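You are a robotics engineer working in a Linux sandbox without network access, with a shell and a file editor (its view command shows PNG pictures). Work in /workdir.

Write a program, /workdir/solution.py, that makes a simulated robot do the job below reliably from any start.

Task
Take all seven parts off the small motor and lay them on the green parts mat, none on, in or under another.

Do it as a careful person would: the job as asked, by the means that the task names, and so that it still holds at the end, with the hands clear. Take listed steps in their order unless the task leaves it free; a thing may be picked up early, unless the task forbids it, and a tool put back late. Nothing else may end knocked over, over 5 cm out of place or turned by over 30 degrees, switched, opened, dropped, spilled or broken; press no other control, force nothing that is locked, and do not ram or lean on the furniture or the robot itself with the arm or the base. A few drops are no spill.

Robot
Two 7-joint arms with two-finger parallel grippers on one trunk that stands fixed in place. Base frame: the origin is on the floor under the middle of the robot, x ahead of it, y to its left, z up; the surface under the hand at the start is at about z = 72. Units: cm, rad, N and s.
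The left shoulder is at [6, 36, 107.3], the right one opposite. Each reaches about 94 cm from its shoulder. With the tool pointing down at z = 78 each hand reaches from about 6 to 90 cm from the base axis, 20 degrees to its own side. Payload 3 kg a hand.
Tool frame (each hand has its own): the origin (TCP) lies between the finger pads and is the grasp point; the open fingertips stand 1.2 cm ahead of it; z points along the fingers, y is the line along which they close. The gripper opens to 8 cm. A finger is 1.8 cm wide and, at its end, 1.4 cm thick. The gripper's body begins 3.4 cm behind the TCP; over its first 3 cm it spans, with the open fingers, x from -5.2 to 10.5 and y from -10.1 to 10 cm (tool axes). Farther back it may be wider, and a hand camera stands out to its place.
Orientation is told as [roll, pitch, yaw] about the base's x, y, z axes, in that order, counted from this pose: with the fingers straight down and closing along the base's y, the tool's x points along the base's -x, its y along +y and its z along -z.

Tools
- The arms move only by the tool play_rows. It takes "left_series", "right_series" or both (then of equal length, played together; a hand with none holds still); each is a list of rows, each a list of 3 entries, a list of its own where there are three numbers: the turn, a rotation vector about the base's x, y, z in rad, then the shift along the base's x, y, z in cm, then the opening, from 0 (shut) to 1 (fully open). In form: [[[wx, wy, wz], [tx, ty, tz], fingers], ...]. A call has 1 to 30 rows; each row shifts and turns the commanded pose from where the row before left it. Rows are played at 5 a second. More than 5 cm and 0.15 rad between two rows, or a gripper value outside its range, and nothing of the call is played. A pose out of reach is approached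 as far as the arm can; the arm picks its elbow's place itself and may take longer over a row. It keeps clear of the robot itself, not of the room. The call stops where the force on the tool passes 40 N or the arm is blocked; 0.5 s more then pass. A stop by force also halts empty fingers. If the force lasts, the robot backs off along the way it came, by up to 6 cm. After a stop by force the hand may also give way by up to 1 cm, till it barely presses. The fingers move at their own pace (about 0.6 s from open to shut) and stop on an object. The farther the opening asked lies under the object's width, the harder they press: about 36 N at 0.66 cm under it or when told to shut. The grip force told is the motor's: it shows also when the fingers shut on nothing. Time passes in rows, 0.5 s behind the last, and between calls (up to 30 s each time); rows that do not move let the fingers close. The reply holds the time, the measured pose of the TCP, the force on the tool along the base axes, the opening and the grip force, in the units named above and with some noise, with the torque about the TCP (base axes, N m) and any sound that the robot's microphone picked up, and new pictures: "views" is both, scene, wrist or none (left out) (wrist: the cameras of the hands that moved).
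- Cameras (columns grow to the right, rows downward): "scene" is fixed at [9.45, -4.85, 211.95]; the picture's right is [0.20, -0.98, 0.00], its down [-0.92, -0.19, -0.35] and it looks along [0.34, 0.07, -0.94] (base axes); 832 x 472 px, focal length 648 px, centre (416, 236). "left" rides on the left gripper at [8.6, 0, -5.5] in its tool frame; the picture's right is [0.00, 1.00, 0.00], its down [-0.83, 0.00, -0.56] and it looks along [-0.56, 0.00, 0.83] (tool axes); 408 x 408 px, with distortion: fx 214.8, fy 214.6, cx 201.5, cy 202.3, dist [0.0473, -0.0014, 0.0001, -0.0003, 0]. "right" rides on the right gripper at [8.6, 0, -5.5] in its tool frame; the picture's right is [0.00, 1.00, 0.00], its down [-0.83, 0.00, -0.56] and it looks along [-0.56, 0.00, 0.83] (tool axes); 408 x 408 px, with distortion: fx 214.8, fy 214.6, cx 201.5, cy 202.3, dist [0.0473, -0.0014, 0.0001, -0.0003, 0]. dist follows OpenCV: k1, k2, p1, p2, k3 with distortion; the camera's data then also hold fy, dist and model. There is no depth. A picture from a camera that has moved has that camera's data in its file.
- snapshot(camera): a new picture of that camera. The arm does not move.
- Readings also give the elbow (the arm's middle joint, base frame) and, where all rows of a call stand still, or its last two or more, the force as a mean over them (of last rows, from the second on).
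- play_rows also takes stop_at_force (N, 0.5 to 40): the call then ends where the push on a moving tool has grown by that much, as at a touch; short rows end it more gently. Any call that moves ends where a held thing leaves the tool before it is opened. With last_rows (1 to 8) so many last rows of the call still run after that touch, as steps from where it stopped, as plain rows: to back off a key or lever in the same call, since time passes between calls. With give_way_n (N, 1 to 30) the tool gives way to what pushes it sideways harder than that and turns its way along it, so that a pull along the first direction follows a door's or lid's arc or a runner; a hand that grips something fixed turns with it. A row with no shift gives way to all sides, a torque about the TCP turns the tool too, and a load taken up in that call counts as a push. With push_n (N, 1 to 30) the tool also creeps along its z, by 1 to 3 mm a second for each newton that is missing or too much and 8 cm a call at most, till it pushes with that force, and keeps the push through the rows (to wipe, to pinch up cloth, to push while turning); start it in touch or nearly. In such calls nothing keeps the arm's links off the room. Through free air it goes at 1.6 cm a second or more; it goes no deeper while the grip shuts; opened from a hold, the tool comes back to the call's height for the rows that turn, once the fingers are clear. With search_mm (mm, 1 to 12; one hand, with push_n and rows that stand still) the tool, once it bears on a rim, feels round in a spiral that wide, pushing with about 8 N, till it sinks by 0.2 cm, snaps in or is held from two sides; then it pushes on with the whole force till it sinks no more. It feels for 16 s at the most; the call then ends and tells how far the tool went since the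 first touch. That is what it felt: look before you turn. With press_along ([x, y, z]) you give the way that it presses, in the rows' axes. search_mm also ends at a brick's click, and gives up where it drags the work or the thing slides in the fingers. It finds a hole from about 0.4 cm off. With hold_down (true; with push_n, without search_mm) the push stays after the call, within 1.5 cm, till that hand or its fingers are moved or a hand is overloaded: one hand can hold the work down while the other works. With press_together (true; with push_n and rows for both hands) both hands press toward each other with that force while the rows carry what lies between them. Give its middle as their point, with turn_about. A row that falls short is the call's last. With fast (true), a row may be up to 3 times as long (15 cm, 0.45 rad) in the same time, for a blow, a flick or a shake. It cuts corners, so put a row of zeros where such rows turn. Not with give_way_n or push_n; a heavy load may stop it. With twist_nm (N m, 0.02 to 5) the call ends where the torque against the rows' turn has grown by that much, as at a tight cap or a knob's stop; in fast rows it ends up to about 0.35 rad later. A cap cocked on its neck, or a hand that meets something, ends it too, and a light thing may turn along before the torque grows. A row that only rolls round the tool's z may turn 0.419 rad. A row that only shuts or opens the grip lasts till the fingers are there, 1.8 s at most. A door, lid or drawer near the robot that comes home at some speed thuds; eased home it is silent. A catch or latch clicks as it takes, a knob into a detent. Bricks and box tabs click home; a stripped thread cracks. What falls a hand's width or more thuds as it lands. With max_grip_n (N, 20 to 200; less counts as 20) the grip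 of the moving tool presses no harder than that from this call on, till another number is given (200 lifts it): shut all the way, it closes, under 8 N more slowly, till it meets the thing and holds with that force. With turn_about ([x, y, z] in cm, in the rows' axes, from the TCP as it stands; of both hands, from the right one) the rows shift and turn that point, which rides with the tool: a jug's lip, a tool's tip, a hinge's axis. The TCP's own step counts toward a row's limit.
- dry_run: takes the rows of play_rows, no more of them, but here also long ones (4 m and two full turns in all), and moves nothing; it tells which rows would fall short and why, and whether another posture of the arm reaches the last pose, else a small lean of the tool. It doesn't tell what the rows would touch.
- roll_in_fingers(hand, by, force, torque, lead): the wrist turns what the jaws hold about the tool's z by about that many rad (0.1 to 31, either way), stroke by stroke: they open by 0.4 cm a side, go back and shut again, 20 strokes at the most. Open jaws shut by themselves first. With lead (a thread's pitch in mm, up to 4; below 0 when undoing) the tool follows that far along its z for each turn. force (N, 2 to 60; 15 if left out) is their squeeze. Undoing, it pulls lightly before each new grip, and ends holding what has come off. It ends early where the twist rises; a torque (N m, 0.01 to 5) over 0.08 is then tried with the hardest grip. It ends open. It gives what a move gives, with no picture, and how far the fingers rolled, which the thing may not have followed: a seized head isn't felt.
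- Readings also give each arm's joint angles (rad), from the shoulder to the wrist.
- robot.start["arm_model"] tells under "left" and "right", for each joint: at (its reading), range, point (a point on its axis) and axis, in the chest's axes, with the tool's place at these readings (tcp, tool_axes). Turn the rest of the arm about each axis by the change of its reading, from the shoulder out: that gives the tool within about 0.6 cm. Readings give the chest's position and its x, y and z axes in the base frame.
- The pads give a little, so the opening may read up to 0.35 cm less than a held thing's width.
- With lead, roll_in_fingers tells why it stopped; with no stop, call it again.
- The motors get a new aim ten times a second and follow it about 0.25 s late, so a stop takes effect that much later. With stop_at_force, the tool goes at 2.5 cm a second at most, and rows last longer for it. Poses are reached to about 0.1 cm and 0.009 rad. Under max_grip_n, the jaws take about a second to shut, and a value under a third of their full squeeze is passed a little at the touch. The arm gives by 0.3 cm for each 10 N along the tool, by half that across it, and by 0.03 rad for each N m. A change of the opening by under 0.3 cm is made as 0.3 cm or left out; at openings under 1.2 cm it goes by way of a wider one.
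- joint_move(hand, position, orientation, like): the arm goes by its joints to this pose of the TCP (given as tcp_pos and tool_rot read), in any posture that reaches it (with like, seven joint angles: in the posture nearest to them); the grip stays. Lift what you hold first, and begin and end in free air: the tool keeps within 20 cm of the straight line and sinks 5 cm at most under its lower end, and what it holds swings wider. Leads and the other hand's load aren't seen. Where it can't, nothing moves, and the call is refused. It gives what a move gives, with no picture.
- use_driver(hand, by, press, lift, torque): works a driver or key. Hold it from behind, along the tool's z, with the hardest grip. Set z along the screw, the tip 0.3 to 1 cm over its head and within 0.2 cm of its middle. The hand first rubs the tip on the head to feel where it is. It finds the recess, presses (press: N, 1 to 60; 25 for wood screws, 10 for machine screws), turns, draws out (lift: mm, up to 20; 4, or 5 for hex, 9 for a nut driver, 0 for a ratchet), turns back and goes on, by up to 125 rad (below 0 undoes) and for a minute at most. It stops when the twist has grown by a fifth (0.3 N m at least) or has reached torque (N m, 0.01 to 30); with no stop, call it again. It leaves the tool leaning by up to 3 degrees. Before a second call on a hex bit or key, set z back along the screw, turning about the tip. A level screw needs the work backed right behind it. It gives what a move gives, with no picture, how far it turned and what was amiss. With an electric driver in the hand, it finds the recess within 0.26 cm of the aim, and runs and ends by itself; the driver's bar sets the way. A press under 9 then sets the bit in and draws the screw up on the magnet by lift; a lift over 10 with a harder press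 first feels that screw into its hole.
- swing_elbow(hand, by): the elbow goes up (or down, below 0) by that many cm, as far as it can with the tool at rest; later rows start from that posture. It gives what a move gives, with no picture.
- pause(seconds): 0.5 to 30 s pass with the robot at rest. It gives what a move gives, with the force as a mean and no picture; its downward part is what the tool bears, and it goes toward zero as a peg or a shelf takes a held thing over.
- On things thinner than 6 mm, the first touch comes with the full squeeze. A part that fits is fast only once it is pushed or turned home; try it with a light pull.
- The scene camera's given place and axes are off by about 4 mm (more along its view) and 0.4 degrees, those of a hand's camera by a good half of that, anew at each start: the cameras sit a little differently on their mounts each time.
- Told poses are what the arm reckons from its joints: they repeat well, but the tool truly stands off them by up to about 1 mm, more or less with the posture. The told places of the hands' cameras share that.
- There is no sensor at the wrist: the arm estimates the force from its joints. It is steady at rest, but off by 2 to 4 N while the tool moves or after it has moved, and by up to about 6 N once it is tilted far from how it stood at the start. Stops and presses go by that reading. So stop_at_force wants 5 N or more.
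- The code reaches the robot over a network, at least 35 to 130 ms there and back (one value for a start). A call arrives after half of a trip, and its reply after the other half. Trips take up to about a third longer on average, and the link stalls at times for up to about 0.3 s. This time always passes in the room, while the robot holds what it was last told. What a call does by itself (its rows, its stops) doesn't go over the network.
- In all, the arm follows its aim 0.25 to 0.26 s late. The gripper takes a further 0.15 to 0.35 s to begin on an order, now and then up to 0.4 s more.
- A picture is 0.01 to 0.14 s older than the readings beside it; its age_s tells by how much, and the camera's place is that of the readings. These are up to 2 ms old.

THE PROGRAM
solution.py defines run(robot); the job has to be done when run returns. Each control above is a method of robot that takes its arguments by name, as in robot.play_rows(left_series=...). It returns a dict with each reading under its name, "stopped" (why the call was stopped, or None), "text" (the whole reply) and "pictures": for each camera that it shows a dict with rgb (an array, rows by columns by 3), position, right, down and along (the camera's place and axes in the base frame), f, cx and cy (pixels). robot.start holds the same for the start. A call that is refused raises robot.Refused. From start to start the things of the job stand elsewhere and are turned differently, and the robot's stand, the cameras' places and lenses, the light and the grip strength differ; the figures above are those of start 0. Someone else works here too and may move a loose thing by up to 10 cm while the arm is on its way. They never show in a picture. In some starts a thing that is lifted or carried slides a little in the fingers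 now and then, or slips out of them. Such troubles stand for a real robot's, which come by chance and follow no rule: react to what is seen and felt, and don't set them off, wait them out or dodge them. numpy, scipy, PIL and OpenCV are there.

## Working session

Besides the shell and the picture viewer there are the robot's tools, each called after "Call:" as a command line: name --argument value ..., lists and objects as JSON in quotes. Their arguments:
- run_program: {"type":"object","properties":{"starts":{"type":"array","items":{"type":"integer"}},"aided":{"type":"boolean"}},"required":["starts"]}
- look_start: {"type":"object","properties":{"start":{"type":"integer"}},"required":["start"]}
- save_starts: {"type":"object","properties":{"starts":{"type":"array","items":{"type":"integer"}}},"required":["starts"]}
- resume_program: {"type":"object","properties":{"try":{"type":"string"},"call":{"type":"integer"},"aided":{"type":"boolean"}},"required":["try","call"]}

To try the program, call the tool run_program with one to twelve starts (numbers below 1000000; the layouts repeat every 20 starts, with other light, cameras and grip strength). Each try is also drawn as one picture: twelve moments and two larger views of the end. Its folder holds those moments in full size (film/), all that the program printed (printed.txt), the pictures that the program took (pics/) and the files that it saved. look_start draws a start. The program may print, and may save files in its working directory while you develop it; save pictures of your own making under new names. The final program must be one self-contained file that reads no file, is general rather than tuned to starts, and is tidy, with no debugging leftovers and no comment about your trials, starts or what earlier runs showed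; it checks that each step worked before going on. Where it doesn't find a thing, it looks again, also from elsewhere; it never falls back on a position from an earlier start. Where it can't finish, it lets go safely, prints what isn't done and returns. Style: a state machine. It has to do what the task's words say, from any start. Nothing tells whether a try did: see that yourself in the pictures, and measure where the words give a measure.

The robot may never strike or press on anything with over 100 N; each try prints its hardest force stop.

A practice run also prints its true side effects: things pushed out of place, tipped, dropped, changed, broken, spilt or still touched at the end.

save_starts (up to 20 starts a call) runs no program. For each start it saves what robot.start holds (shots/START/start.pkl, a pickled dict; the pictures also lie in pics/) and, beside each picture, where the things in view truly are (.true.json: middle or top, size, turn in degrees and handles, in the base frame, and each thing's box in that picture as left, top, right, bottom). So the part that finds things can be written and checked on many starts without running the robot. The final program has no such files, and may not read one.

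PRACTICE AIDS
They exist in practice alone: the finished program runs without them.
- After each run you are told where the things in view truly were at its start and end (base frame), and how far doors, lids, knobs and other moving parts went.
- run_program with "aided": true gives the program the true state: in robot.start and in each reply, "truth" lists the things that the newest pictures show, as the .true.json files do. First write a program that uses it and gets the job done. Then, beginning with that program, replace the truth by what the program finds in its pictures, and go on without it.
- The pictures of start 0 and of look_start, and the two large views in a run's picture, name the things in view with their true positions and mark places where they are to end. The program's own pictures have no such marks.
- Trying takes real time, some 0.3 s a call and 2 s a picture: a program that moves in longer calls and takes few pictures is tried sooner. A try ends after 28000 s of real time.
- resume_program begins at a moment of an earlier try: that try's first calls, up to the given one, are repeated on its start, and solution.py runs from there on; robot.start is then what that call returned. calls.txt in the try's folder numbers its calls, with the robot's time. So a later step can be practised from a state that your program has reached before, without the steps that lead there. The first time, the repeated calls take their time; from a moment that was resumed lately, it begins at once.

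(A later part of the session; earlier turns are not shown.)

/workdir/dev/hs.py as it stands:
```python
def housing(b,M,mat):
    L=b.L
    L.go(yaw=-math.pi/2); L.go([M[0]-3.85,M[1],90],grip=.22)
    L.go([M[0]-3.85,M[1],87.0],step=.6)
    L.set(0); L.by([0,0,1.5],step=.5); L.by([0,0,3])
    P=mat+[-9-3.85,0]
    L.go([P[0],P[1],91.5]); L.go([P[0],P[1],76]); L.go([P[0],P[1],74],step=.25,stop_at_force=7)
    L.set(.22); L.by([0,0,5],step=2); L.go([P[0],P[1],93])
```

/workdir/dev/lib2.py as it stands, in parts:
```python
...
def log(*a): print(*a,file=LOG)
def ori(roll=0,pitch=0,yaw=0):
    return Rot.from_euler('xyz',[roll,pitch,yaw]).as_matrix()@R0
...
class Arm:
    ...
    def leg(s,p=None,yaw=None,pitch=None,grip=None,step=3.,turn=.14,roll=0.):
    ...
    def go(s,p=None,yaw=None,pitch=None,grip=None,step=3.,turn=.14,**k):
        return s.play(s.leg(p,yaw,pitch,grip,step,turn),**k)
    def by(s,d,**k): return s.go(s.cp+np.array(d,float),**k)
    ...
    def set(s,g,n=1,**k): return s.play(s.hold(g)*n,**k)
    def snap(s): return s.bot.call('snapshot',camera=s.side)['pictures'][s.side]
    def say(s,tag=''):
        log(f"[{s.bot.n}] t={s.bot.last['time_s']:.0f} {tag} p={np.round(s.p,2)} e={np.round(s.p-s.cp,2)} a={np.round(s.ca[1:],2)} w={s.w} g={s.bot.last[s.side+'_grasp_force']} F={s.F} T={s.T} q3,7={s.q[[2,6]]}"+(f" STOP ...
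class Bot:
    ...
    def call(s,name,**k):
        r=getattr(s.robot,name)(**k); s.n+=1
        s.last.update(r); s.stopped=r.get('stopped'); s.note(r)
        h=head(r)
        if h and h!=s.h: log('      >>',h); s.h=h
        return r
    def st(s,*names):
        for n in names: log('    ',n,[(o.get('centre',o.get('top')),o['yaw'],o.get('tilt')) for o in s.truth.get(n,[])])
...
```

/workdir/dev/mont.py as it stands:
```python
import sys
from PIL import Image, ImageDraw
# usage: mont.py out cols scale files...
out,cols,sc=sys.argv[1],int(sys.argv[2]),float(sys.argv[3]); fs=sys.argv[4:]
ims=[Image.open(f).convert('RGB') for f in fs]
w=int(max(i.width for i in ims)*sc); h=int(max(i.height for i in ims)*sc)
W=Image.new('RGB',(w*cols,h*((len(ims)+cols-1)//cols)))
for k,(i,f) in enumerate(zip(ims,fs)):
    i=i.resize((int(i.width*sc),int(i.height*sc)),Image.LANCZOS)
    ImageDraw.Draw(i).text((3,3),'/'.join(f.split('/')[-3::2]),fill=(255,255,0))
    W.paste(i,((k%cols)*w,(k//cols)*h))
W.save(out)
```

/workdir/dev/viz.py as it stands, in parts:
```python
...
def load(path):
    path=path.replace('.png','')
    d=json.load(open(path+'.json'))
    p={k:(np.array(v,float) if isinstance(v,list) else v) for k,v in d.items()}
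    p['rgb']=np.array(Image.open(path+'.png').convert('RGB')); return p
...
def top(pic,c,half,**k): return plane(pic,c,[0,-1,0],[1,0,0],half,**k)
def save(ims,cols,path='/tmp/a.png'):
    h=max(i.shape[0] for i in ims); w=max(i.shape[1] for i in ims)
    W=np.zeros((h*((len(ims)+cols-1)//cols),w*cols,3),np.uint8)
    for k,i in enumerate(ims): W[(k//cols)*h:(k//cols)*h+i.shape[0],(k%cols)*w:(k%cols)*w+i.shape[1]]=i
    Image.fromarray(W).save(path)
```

View /tmp/a.png

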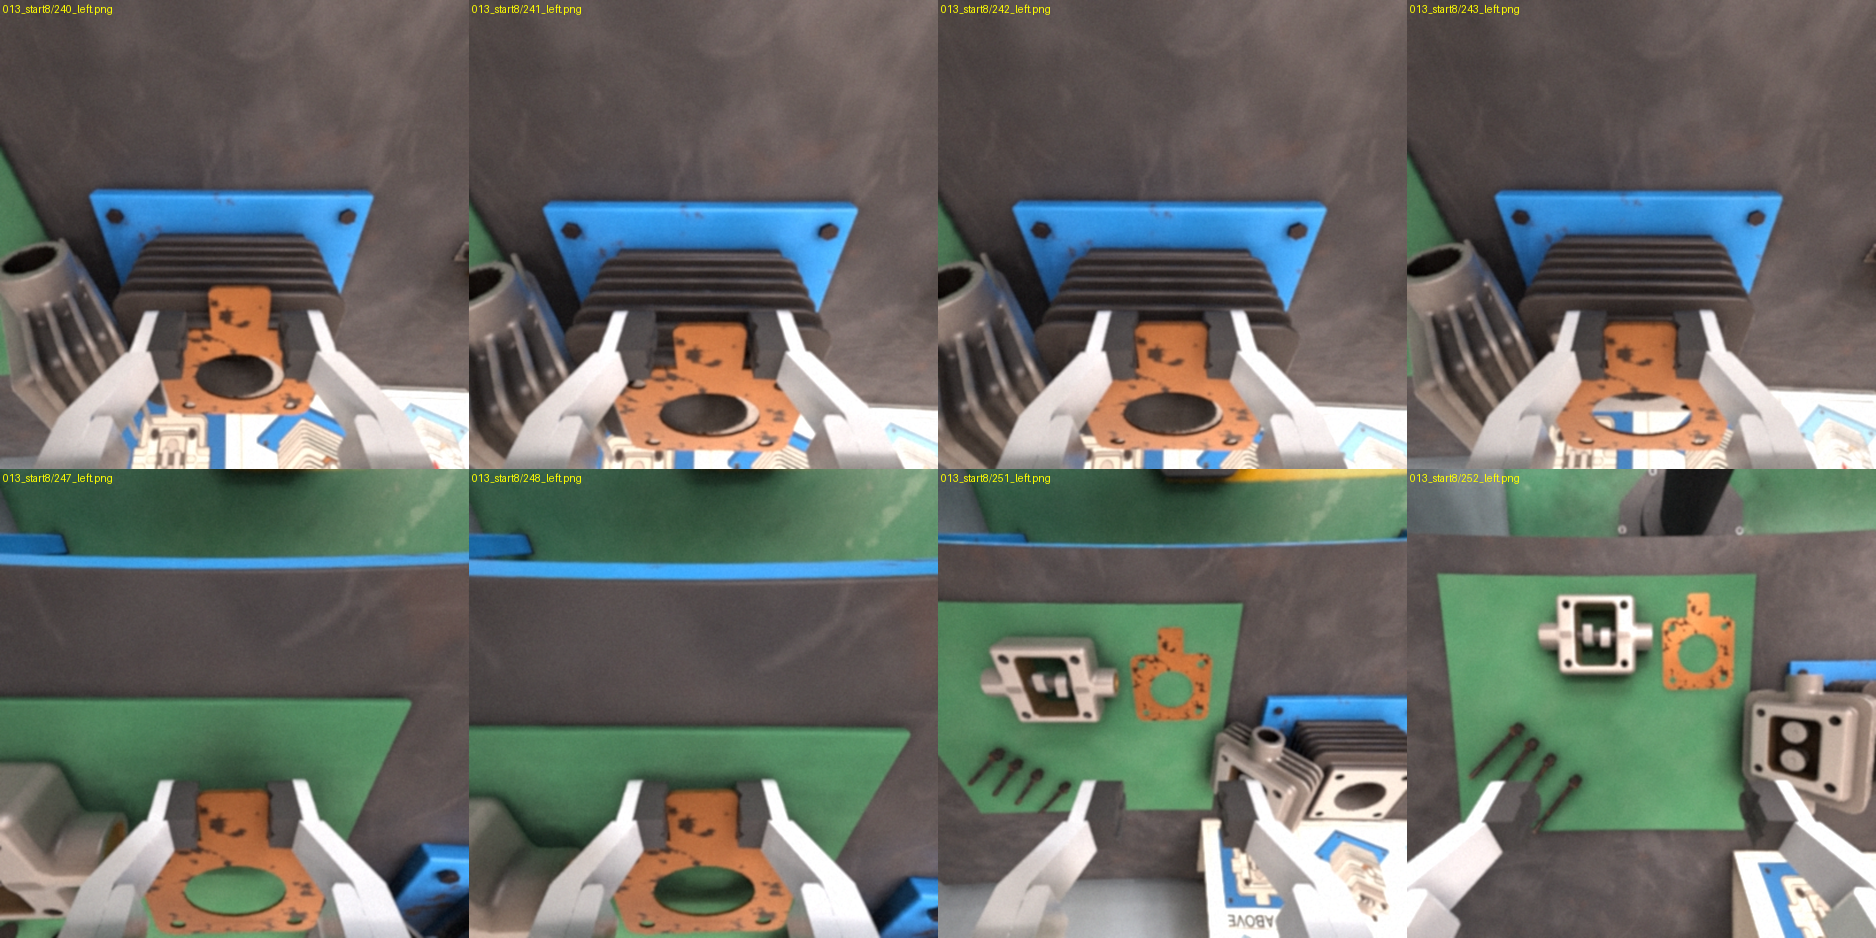

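View /workdir/runs/013_start8/film.png

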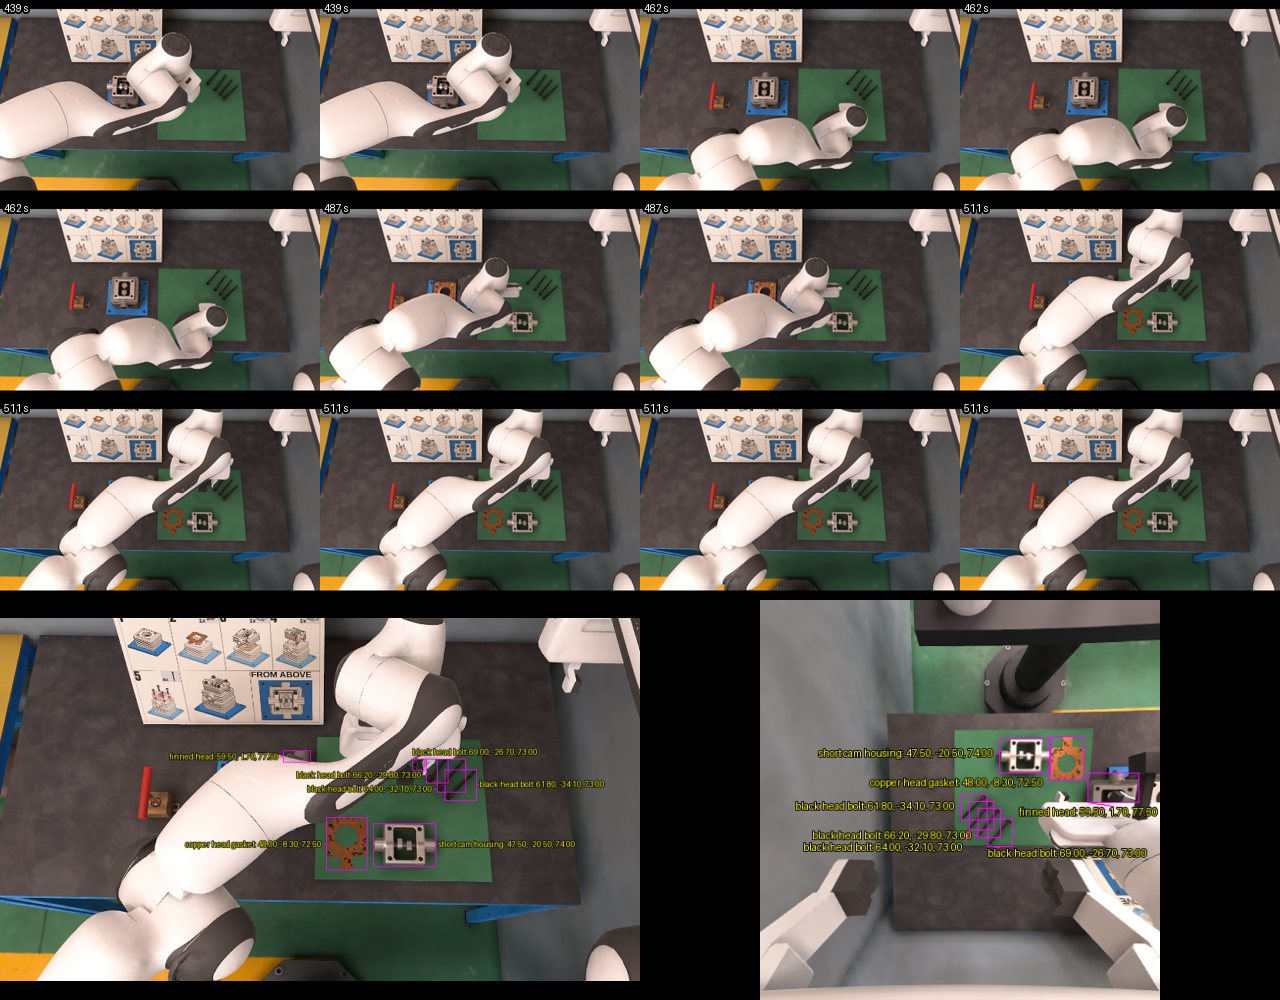

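```bash
cd /workdir; tail -28 runs/013_start8/calls.txt; cat runs/013_start8/printed.txt | head; ls runs/013_start8/film; python - <<'EOF'
import sys; sys.path.insert(0,'dev')
from viz import *
p=load('runs/013_start8/pics/252_left'); q=load('runs/013_start8/pics/251_left')
p2=load('runs/012_start8/pics/243_left')
save([top(p,[58.6,3,79],12,res=30),top(p2,[58.6,12,80.1],8,res=45)],2)
EOF
```

```text
182 463.3 s play_rows
183 465.0 s play_rows
184 467.9 s play_rows
185 468.9 s play_rows
186 471.9 s play_rows
187 474.3 s play_rows
188 475.8 s play_rows
189 476.8 s play_rows
190 478.1 s play_rows
191 480.2 s play_rows
192 483.2 s play_rows
193 485.6 s play_rows
194 487.1 s play_rows
195 488.3 s play_rows
196 490.4 s play_rows
197 491.4 s play_rows
198 493.1 s play_rows
199 494.5 s play_rows
200 495.7 s play_rows
201 497.2 s pause
202 498.6 s play_rows
203 500.7 s play_rows
204 502.1 s play_rows
205 504.5 s play_rows
206 505.6 s play_rows
207 507.2 s play_rows
208 508.8 s play_rows
209 510.8 s play_rows
00_439s.png
01_439s.png
02_462s.png
03_462s.png
04_462s.png
05_487s.png
06_487s.png
07_511s.png
08_511s.png
09_511s.png
10_511s.png
11_511s.png
```

View /tmp/a.png

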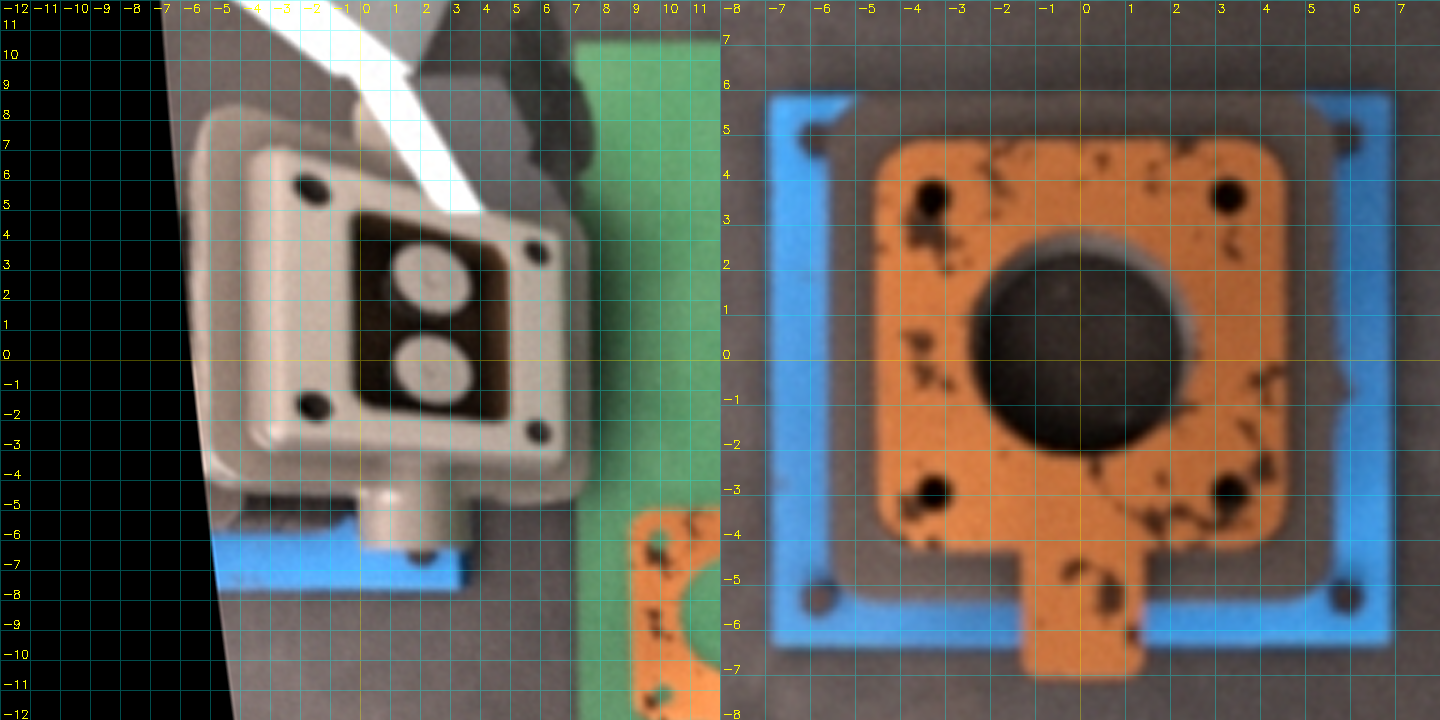

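```bash
cd /workdir/dev; cat > e13.py <<'EOF'
_play=Arm.play
def play(s,rows,**k):
    r=_play(s,rows,**k); s.say(''); return r
Arm.play=play
def run(robot):
    b=Bot(robot); L=b.L; Rr=b.Rt
    M=np.array([58.6,12.]); mat=np.array([56.6,-20.5])
    housing(b,M,mat); L.say('housing')
    H='finned head'
    L.go([M[0]-6.45,M[1],90],0,0,grip=.55,views='wrist')
    for dx,z,pitch in [(6.45,82.0,0),(6.3,81.7,0),(6.45,82.5,0),(6.65,82.2,-.25),(6.85,82.4,-.5),(6.45,82.0,0)]:
        log('=====',dx,z,pitch)
        C=np.array(b.truth[H][0]['centre'])
        L.go([C[0]-dx-.2,C[1],87],0,pitch,grip=.55)
        L.go([C[0]-dx-.2,C[1],z],step=.5,stop_at_force=7)
        L.go([C[0]-dx,C[1],z])
        L.set(0,max_grip_n=50); p0=L.cp.copy()
        L.by([0,0,4],step=.5,views='wrist'); b.st(H)
        b.call('pause',seconds=4); L.snap(); b.st(H)
        L.play(L.leg(L.cp+[0,-4,0],step=2)+L.leg(L.cp+[0,4,0],step=2),views='wrist'); b.st(H)
        L.go(p0,step=.4,stop_at_force=14)
        L.set(.55); L.by([0,0,5],step=2,views='wrist'); b.st(H,'copper head gasket')
EOF
cat lib2.py hs.py e13.py > ../solution.py; python - <<'EOF'
import sys; sys.path.insert(0,'.')
import os; os.chdir('/tmp')
exec(open('/workdir/dev/lib2.py').read())
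print(ori(0,-.25,0)[:,2])
EOF
```

```text
[ 0.24740396  0.         -0.96891242]
```

Call:
resume_program --try "009_start8" --call 171 --aided true

```text
start 8: the program ran to its end; ended at 581 s after 79 calls; force stops 2, the hardest at 40 N; side effects: none; picture: runs/014_start8/film.png
truly, at the start (base frame, cm): green parts mat top [56.6, -20.5, 72.4], turned -90.0 degrees; copper head gasket middle [57.2, 12.0, 80.1], turned -90.0 degrees; finned head middle [58.6, 12.0, 82.4], turned -90.0 degrees; short cam housing middle [58.6, 12.0, 86.2], turned -90.0 degrees; black head bolt middle [55.4, 15.2, 84.0], turned -90.0 degrees; black head bolt middle [55.4, 8.8, 84.0], turned -90.0 degrees; black head bolt middle [61.8, 15.2, 84.0], turned -90.0 degrees; black head bolt middle [61.8, 8.8, 84.0], turned -90.0 degrees; tee socket wrench middle [55.6, 33.0, 78.0], turned 0.0 degrees; leaflet middle [85.4, 18.2, 85.3], turned -89.0 degrees
truly, at the end (base frame, cm): green parts mat top [56.6, -20.5, 72.4], turned -90.0 degrees; copper head gasket middle [58.0, 12.2, 80.1], turned -93.0 degrees; finned head middle [53.9, -7.9, 74.6], turned 69.0 degrees; short cam housing middle [47.5, -20.5, 74.0], turned -90.0 degrees; black head bolt middle [61.8, -34.1, 73.0], turned 40.0 degrees; black head bolt middle [66.2, -29.8, 73.0], turned -123.0 degrees; black head bolt middle [64.0, -32.1, 73.0], turned 42.0 degrees; black head bolt middle [69.0, -26.7, 73.0], turned 51.0 degrees; tee socket wrench middle [55.6, 33.0, 78.0], turned 0.0 degrees
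```

```bash
cd /workdir; sed -n '/housing/,$p' runs/014_start8/log.txt | sed 's/ q3,7=\[[^]]*\]//; s/ e=\[[^]]*\]//' | cut -c1-210
```

```text
[12] t=465 housing p=[ 43.79 -20.49  92.98] a=[-0.01 -1.58] w=1.8 g=0.0 F=[0.8 0.1 0.1] T=[-0.11  0.   -0.06]
[13] t=468  p=[52.19 11.95 90.04] a=[0. 0.] w=4.38 g=0.1 F=[ 0.4 -0.6  1.1] T=[-0.01  0.   -0.03]
===== 6.45 82.0 0
[14] t=469  p=[51.95 12.   86.95] a=[0. 0.] w=4.38 g=0.0 F=[-0.4  0.3  1.9] T=[-0.23 -0.04 -0.01]
[15] t=472  p=[52.   11.94 82.  ] a=[0. 0.] w=4.38 g=0.0 F=[ 0.4 -1.2  2.6] T=[ 0.02  0.03 -0.07]
[16] t=472  p=[52.19 11.99 81.97] a=[0. 0.] w=4.38 g=0.0 F=[ 0.  -1.1  1.8] T=[-0.04 -0.02 -0.1 ]
[17] t=473  p=[52.19 12.01 81.97] a=[0. 0.] w=3.0 g=34.1 F=[-1.5 -0.1  4.5] T=[ 0.42 -0.34  0.17]
[18] t=476  p=[52.18 11.97 86.05] a=[0. 0.] w=0.0 g=27.1 F=[ 0.1 -0.6  1.4] T=[-0.12 -0.04 -0.01] STOP=stopped in row 8 (left hand): the held thing left the tool; the commanded pose is now the 
     finned head [([58.6, 12.0, 82.4], -91.0, 0)]
     finned head [([58.6, 12.0, 82.4], -91.0, 0)]
[21] t=482  p=[52.18 11.9  86.06] a=[0. 0.] w=0.0 g=26.6 F=[-0.2 -2.5  0.5] T=[ 0.14 -0.07 -0.05]
     finned head [([58.6, 12.0, 82.4], -91.0, 0)]
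      >> stops so far: 1, the hardest at 40 N
[22] t=483  p=[52.16 11.95 85.01] a=[0. 0.] w=0.0 g=26.9 F=[ 0.6 -0.4  1. ] T=[-0.04  0.03  0.04] STOP=stopped in row 5 (left hand): the force on the tool passed its limit at 40 N (the readings
[23] t=484  p=[52.16 11.94 85.01] a=[0. 0.] w=4.41 g=0.0 F=[ 0.4 -0.6  0.9] T=[-0.04  0.01  0.06]
[24] t=485  p=[52.11 11.97 90.09] a=[0. 0.] w=4.41 g=0.1 F=[ 0.1 -0.1 -0.4] T=[-0.04  0.03 -0.01]
     finned head [([58.6, 12.0, 82.4], -91.0, 0)]
     copper head gasket [([57.2, 12.0, 80.1], -90.0, 0)]
===== 6.3 81.7 0
[25] t=486  p=[52.11 11.97 87.  ] a=[0. 0.] w=4.41 g=0.1 F=[ 1.  -0.1  1.1] T=[-0.13  0.06  0.06]
[26] t=489  p=[52.08 12.01 81.65] a=[0. 0.] w=4.41 g=0.0 F=[ 0.3 -0.6  1.7] T=[-0.01 -0.02  0.08]
[27] t=490  p=[52.26 11.99 81.66] a=[0. 0.] w=4.41 g=0.2 F=[-1.2 -0.9  1.5] T=[-0.02 -0.09 -0.02]
[28] t=492  p=[52.26 12.03 81.66] a=[0. 0.] w=3.0 g=33.6 F=[ 0.9 -2.3  1.3] T=[ 0.13  0.34 -0.02]
[29] t=494  p=[52.27 12.01 85.67] a=[0. 0.] w=3.0 g=33.7 F=[ 0.8 -0.6 -6.6] T=[-0.09  0.4  -0.02]
     finned head [([58.7, 11.9, 85.4], -90.0, 9)]
     finned head [([58.7, 11.9, 85.4], -90.0, 9)]
[32] t=500  p=[52.24 11.93 85.66] a=[0. 0.] w=3.0 g=33.5 F=[ 0.9 -1.9 -6.3] T=[-0.01  0.43 -0.02]
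     finned head [([58.7, 11.9, 85.4], -90.0, 9)]
[33] t=502  p=[52.29 12.01 81.99] a=[0. 0.] w=3.0 g=34.0 F=[-2.   0.   3.1] T=[-0.19 -0.33  0.08]
[34] t=504  p=[52.32 12.01 82.01] a=[0. 0.] w=4.41 g=0.1 F=[ 0.7 -0.6  0.4] T=[-0.14  0.    0.08]
[35] t=505  p=[52.28 12.04 86.75] a=[0. 0.] w=4.41 g=0.0 F=[ 0.9 -0.1 -1.1] T=[-0.08  0.02  0.  ]
     finned head [([58.8, 11.9, 82.4], -90.0, 0)]
     copper head gasket [([57.2, 12.0, 80.1], -90.0, 0)]
===== 6.45 82.5 0
[36] t=506  p=[52.18 11.89 87.04] a=[0. 0.] w=4.41 g=0.1 F=[ 0.7  0.  -1.3] T=[-0.04  0.    0.03]
[37] t=508  p=[52.17 11.9  82.46] a=[0. 0.] w=4.41 g=0.1 F=[ 0.5 -1.1  2.1] T=[0.05 0.03 0.  ]
[38] t=509  p=[52.34 11.89 82.49] a=[0. 0.] w=4.41 g=0.0 F=[-0.3 -1.1  1.9] T=[ 0.03 -0.03  0.08]
[39] t=510  p=[52.31 11.92 82.48] a=[0. 0.] w=3.0 g=34.3 F=[ 1.8 -1.   1.5] T=[-0.09  0.28  0.11]
[40] t=512  p=[52.34 11.91 86.51] a=[0. 0.] w=3.0 g=34.4 F=[ 0.8 -0.3 -6.7] T=[-0.14  0.44  0.06]
     finned head [([58.6, 11.9, 84.6], -90.0, 15)]
     finned head [([58.6, 11.9, 84.7], -90.0, 15)]
[43] t=518  p=[52.28 11.83 86.46] a=[0. 0.] w=3.0 g=33.4 F=[ 0.2 -1.8 -6.7] T=[0.02 0.31 0.05]
     finned head [([58.6, 11.8, 84.6], -90.0, 15)]
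[44] t=521  p=[52.31 11.89 82.75] a=[0. 0.] w=3.0 g=33.8 F=[-1.  -1.3  2.8] T=[-0.02 -0.38  0.11]
[45] t=523  p=[52.27 11.89 82.75] a=[0. 0.] w=4.41 g=0.2 F=[-0.1 -1.7  0.2] T=[ 0.15 -0.02  0.07]
[46] t=524  p=[52.35 11.89 87.57] a=[0. 0.] w=4.41 g=0.1 F=[1.2 0.1 0.2] T=[-0.2   0.02  0.01]
     finned head [([58.8, 11.8, 82.4], -90.0, 0)]
     copper head gasket [([57.2, 12.0, 80.1], -90.0, 0)]
===== 6.65 82.2 -0.25
[47] t=525  p=[51.94 11.77 87.03] a=[-0.25  0.  ] w=4.41 g=0.0 F=[ 1.8 -0.3  1.4] T=[-0.06  0.17  0.02]
[48] t=528  p=[51.91 11.75 82.2 ] a=[-0.25  0.  ] w=4.41 g=0.0 F=[ 0.8 -1.6  1.5] T=[0.   0.06 0.01]
[49] t=528  p=[52.15 11.75 82.18] a=[-0.25  0.  ] w=4.41 g=0.0 F=[ 0.1 -2.   1.1] T=[-0.03 -0.09 -0.04]
[50] t=530  p=[52.14 11.76 82.18] a=[-0.25  0.  ] w=3.0 g=33.9 F=[ 0.2 -2.2  1.1] T=[-0.1  -0.06 -0.02]
[51] t=532  p=[52.14 11.8  86.29] a=[-0.25  0.  ] w=3.0 g=34.0 F=[ 1.5 -0.7 -6.2] T=[-0.1   0.25 -0.01]
     finned head [([58.6, 11.7, 84.1], -90.0, 20)]
     finned head [([58.6, 11.7, 84.1], -90.0, 20)]
[54] t=538  p=[52.16 11.78 86.29] a=[-0.25 -0.  ] w=0.0 g=26.5 F=[ 1.  -2.   0.3] T=[ 0.09 -0.01 -0.05] STOP=stopped in row 4 (left hand): the held thing left the tool; the commanded pose is now the 
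     finned head [([59.0, 8.3, 82.4], -84.0, 0)]
[55] t=540  p=[52.14 11.76 84.6 ] a=[-0.25  0.  ] w=0.0 g=26.7 F=[-0.7 -0.2  3. ] T=[-0.04 -0.06 -0.04] STOP=stopped in row 7 (left hand): the force on the tool changed by as much as was asked; the c
[56] t=541  p=[52.13 11.76 84.59] a=[-0.25  0.  ] w=4.38 g=0.0 F=[ 0.1 -0.5  1.8] T=[-0.02 -0.05 -0.02]
[57] t=542  p=[52.17 11.78 89.57] a=[-0.25  0.  ] w=4.38 g=0.1 F=[ 1.  -0.7 -1. ] T=[-0.04  0.17  0.  ]
     finned head [([59.1, 7.8, 82.4], -78.0, 0)]
     copper head gasket [([57.2, 12.0, 80.1], -90.0, 0)]
===== 6.85 82.4 -0.5
[58] t=543  p=[52.04  7.84 86.97] a=[-0.5  0. ] w=4.38 g=0.1 F=[ 1.5 -1.5  1.7] T=[0.11 0.13 0.  ]
[59] t=545  p=[52.09  7.78 85.09] a=[-0.5 -0. ] w=4.38 g=0.1 F=[-0.2 -2.7  1.8] T=[ 0.17 -0.05  0.  ] STOP=stopped in row 6 (left hand): the force on the tool changed by as much as was asked; the c
      >> stops so far: 2, the hardest at 40 N
[60] t=546  p=[52.1   7.47 84.18] a=[-0.51 -0.  ] w=4.38 g=0.0 F=[ 0.8 -2.4  1.1] T=[ 0.15 -0.03  0.05] STOP=stopped in row 1 (left hand): the force on the tool passed its limit at 40 N (the readings
[61] t=548  p=[52.07  7.57 84.09] a=[-0.51 -0.  ] w=0.0 g=23.6 F=[ 0.4 -2.4  1.5] T=[ 0.19 -0.04  0.02]
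[62] t=550  p=[52.09  7.62 88.14] a=[-0.51 -0.  ] w=0.0 g=23.9 F=[ 1.1 -1.2 -1.1] T=[0.06 0.   0.  ]
     finned head [([53.9, -7.9, 74.6], 69.0, 180)]
     finned head [([53.9, -7.9, 74.6], 69.0, 180)]
[65] t=556  p=[52.07  7.56 88.1 ] a=[-0.51 -0.  ] w=0.0 g=23.8 F=[ 0.3 -2.7  1. ] T=[0.22 0.02 0.02]
     finned head [([53.9, -7.9, 74.6], 69.0, 180)]
[66] t=558  p=[52.08  7.55 84.11] a=[-0.51 -0.  ] w=0.0 g=24.3 F=[ 1.4 -1.   2.5] T=[0.05 0.2  0.03]
[67] t=559  p=[52.08  7.55 84.12] a=[-0.51 -0.  ] w=4.41 g=0.0 F=[ 1.3 -1.   2.5] T=[0.05 0.2  0.03]
[68] t=560  p=[52.07  7.61 89.13] a=[-0.51 -0.  ] w=4.41 g=0.1 F=[ 0.8 -1.6  0.2] T=[0.01 0.   0.  ]
     finned head [([53.9, -7.9, 74.6], 69.0, 180)]
     copper head gasket [([58.0, 12.2, 80.1], -93.0, 0)]
===== 6.45 82.0 0
[69] t=562  p=[47.16 -7.79 86.97] a=[0. 0.] w=4.41 g=0.1 F=[ 0.1 -0.5 -0.5] T=[-0.1  -0.01 -0.01]
[70] t=565  p=[47.25 -7.82 82.  ] a=[0. 0.] w=4.41 g=0.0 F=[ 0.4 -0.4  2.8] T=[-0.09  0.05  0.03]
[71] t=566  p=[47.44 -7.82 82.02] a=[0. 0.] w=4.41 g=0.0 F=[-0.4 -0.6  2.2] T=[-0.08  0.05  0.07]
[72] t=567  p=[47.43 -7.82 82.02] a=[0. 0.] w=0.0 g=26.7 F=[-0.3 -0.6  2.1] T=[-0.09  0.06  0.07]
[73] t=569  p=[47.41 -7.77 85.99] a=[0. 0.] w=0.0 g=26.9 F=[ 0.2 -0.6  0.4] T=[-0.1   0.07 -0.13]
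     finned head [([53.9, -7.9, 74.6], 69.0, 180)]
     finned head [([53.9, -7.9, 74.6], 69.0, 180)]
[76] t=575  p=[47.36 -7.8  86.02] a=[0. 0.] w=0.0 g=26.8 F=[ 1.  -1.1  0.9] T=[-0.06  0.04  0.06]
     finned head [([53.9, -7.9, 74.6], 69.0, 180)]
[77] t=578  p=[47.44 -7.79 82.01] a=[0. 0.] w=0.0 g=26.9 F=[ 0.5 -0.9  3.4] T=[-0.02  0.05  0.06]
[78] t=579  p=[47.44 -7.78 81.99] a=[0. 0.] w=4.41 g=0.1 F=[ 0.4 -0.9  3.5] T=[-0.02  0.05  0.07]
[79] t=581  p=[47.38 -7.78 87.04] a=[0. 0.] w=4.41 g=0.0 F=[ 0.4 -0.5  0.8] T=[-0.08  0.05  0.07]
     finned head [([53.9, -7.9, 74.6], 69.0, 180)]
     copper head gasket [([58.0, 12.2, 80.1], -93.0, 0)]
```

```bash
cd /workdir/dev; cat > e14.py <<'EOF'
def run(robot):
    b=Bot(robot); L=b.L; Rr=b.Rt
    M=np.array([58.6,12.]); mat=np.array([56.6,-20.5])
    housing(b,M,mat); L.say('housing')
    H='finned head'
    L.go([M[0],M[1],90],0,0,grip=0,views='wrist')
    for dx,dy,g in [(0,3.4,0),(0,0,0),(0,6.2,0),(0,5.9,0),(0,3.3,.34),(0,3.55,.34),(0,3.8,.42)]:
        L.go([M[0]+dx,M[1]+dy,86.6],grip=g); L.set(g,3)
        L.go([M[0]+dx,M[1]+dy,83.6],step=.15,stop_at_force=6); L.say(f'probe {dx} {dy} {g}')
        L.go([M[0]+dx,M[1]+dy,86.6])
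    for pitch,dy,g,dx in [(.785,3.45,.34,0),(-.785,3.45,.34,0)]:
        L.go([M[0],M[1]+dy,89],grip=g); L.go(pitch=pitch)
        L.go([M[0]+dx,M[1]+dy,86.8],views='wrist')
        L.go([M[0]+dx,M[1]+dy,83.6],step=.15,stop_at_force=6,views='wrist'); L.say(f'pitched {pitch}')
        if b.stopped: L.by([0,0,.05])
        L.set(0,max_grip_n=50,views='wrist'); L.say('shut'); p0=L.cp.copy()
        L.by([0,0,1.5],step=.4,views='wrist'); L.say('up'); b.st(H)
        if not b.stopped and L.w>1:
            L.by([0,0,1.5],step=.5,views='wrist'); L.say('up'); b.st(H)
            L.play(L.leg(L.cp+[0,-1,0],step=2)+L.leg(L.cp+[0,1,0],step=2),views='wrist'); L.say('shake'); b.st(H)
            L.go(p0,step=.4,stop_at_force=14)
        L.set(g); L.by([0,0,5],step=2,views='wrist'); b.st(H,'copper head gasket')
        M=np.array(b.truth[H][0]['centre'][:2])
EOF
cat lib2.py hs.py e14.py > ../solution.py
```

```text
(no output)
```

Call:
resume_program --try "009_start8" --call 171 --aided true

```text
start 8: the program ran to its end; ended at 543 s after 65 calls; force stops 0; side effects: none; picture: runs/015_start8/film.png
truly, at the start (base frame, cm): green parts mat top [56.6, -20.5, 72.4], turned -90.0 degrees; copper head gasket middle [57.2, 12.0, 80.1], turned -90.0 degrees; finned head middle [58.6, 12.0, 82.4], turned -90.0 degrees; short cam housing middle [58.6, 12.0, 86.2], turned -90.0 degrees; black head bolt middle [55.4, 15.2, 84.0], turned -90.0 degrees; black head bolt middle [55.4, 8.8, 84.0], turned -90.0 degrees; black head bolt middle [61.8, 15.2, 84.0], turned -90.0 degrees; black head bolt middle [61.8, 8.8, 84.0], turned -90.0 degrees; tee socket wrench middle [55.6, 33.0, 78.0], turned 0.0 degrees; leaflet middle [85.4, 18.2, 85.3], turned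 -89.0 degrees
truly, at the end (base frame, cm): green parts mat top [56.6, -20.5, 72.4], turned -90.0 degrees; finned head middle [58.6, 12.2, 82.4], turned -90.0 degrees; short cam housing middle [47.5, -20.6, 74.0], turned -90.0 degrees; black head bolt middle [61.8, -34.1, 73.0], turned 40.0 degrees; black head bolt middle [66.2, -29.8, 73.0], turned -123.0 degrees; black head bolt middle [64.0, -32.1, 73.0], turned 42.0 degrees; black head bolt middle [69.0, -26.7, 73.0], turned 51.0 degrees; tee socket wrench middle [55.6, 33.0, 78.0], turned 0.0 degrees; leaflet middle [85.4, 18.2, 85.3], turned -89.0 degrees
```

```bash
cd /workdir; sed -n '/housing/,$p' runs/015_start8/log.txt | sed 's/ q3,7=\[[^]]*\]//; s/ e=\[[^]]*\]//' | cut -c1-190;  python dev/mont.py /tmp/a.png 4 1.15 $(ls runs/015_start8/pics/*_left.png | tail -n +2 | head -12)
```

```text
[12] t=465 housing p=[ 43.8  -20.47  93.  ] a=[-0.01 -1.58] w=1.8 g=0.1 F=[ 1.  -0.3 -0.3] T=[-0.07  0.05  0.  ]
[16] t=472 probe 0 3.4 0 p=[58.7  15.4  85.89] a=[ 0. -0.] w=0.0 g=26.3 F=[-0.7 -1.1  2.5] T=[-0.03 -0.14 -0.09] STOP=stopped in row 8 (left hand): the force on the tool changed by as much a
[20] t=477 probe 0 0 0 p=[58.62 11.98 85.75] a=[ 0. -0.] w=0.0 g=26.5 F=[ 0.8 -0.4  2.3] T=[-0.06  0.01 -0.08] STOP=stopped in row 8 (left hand): the force on the tool changed by as much as 
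[24] t=484 probe 0 6.2 0 p=[58.55 18.24 84.83] a=[ 0. -0.] w=0.0 g=26.2 F=[ 0.8 -1.6  2.5] T=[ 0.04  0.04 -0.04] STOP=stopped in row 14 (left hand): the force on the tool changed by as much 
[28] t=490 probe 0 5.9 0 p=[58.63 17.86 84.85] a=[ 0. -0.] w=0.0 g=27.1 F=[-0.1 -0.9  1.9] T=[ 0.02 -0.02  0.06] STOP=stopped in row 14 (left hand): the force on the tool changed by as much 
[32] t=496 probe 0 3.3 0.34 p=[58.6  15.32 85.67] a=[ 0. -0.] w=2.7 g=0.1 F=[ 0.6 -1.3  2. ] T=[ 0.01 -0.02 -0.02] STOP=stopped in row 10 (left hand): the force on the tool changed by as muc
[36] t=501 probe 0 3.55 0.34 p=[58.57 15.53 85.6 ] a=[ 0. -0.] w=2.7 g=0.1 F=[ 0.6 -0.4  2.3] T=[-0.08 -0.04  0.  ] STOP=stopped in row 9 (left hand): the force on the tool changed by as muc
[40] t=506 probe 0 3.8 0.42 p=[58.56 15.81 85.63] a=[ 0. -0.] w=3.39 g=0.1 F=[ 0.1 -0.1  0.7] T=[-0.08 -0.04  0.07] STOP=stopped in row 9 (left hand): the force on the tool changed by as muc
[45] t=514 pitched 0.785 p=[58.66 15.42 85.39] a=[ 0.78 -0.  ] w=2.7 g=0.0 F=[2.2 2.2 2.1] T=[-0.25 -0.09  0.2 ] STOP=stopped in row 12 (left hand): the force on the tool changed by as much 
[47] t=516 shut p=[58.66 15.36 85.4 ] a=[ 0.78 -0.  ] w=2.19 g=34.0 F=[2.8 0.3 2. ] T=[-0.12  0.06  0.23]
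[48] t=517 up p=[58.68 15.47 86.99] a=[ 0.78 -0.  ] w=2.19 g=34.0 F=[ 1.1  2.9 -6.3] T=[-0.19 -0.01  0.09]
     finned head [([58.6, 12.1, 84.0], -90.0, 0)]
[49] t=518 up p=[58.62 15.49 88.44] a=[ 0.78 -0.  ] w=2.19 g=33.8 F=[ 1.2  1.  -7.2] T=[-0.04  0.04  0.08]
     finned head [([58.6, 12.1, 85.4], -90.0, 0)]
[50] t=519 shake p=[58.61 15.43 88.43] a=[ 0.78 -0.  ] w=2.19 g=34.5 F=[ 0.8  1.  -6. ] T=[-0.01 -0.04 -0.02]
     finned head [([58.5, 12.1, 85.4], -90.0, 0)]
     finned head [([58.5, 12.1, 82.4], -90.0, 0)]
     copper head gasket [([57.2, 12.0, 80.1], -90.0, 0)]
[57] t=533 pitched -0.785 p=[58.45 15.56 85.23] a=[-0.78 -0.  ] w=2.7 g=0.0 F=[ 1.1 -2.6  2.8] T=[0.1  0.13 0.03] STOP=stopped in row 13 (left hand): the force on the tool changed by as much
[59] t=535 shut p=[58.43 15.52 85.28] a=[-0.78 -0.  ] w=2.19 g=33.9 F=[ 0.6 -4.6  4.9] T=[0.29 0.   0.05]
[60] t=536 up p=[58.53 15.61 86.77] a=[-0.78 -0.  ] w=2.19 g=34.7 F=[ 1.  -2.2 -6.5] T=[ 0.29 -0.01 -0.02]
     finned head [([58.6, 12.3, 83.9], -90.0, 0)]
[61] t=538 up p=[58.44 15.58 88.31] a=[-0.78 -0.  ] w=2.19 g=34.3 F=[ 1.9 -2.6 -7.4] T=[ 0.38 -0.06 -0.06]
     finned head [([58.5, 12.2, 85.4], -90.0, 0)]
[62] t=539 shake p=[58.52 15.54 88.29] a=[-0.78 -0.  ] w=2.19 g=34.2 F=[ 1.9 -2.  -5.5] T=[ 0.33  0.08 -0.06]
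     finned head [([58.6, 12.2, 85.4], -90.0, 0)]
     finned head [([58.6, 12.2, 82.4], -90.0, 0)]
     copper head gasket [([57.2, 12.0, 80.1], -90.0, 0)]
```

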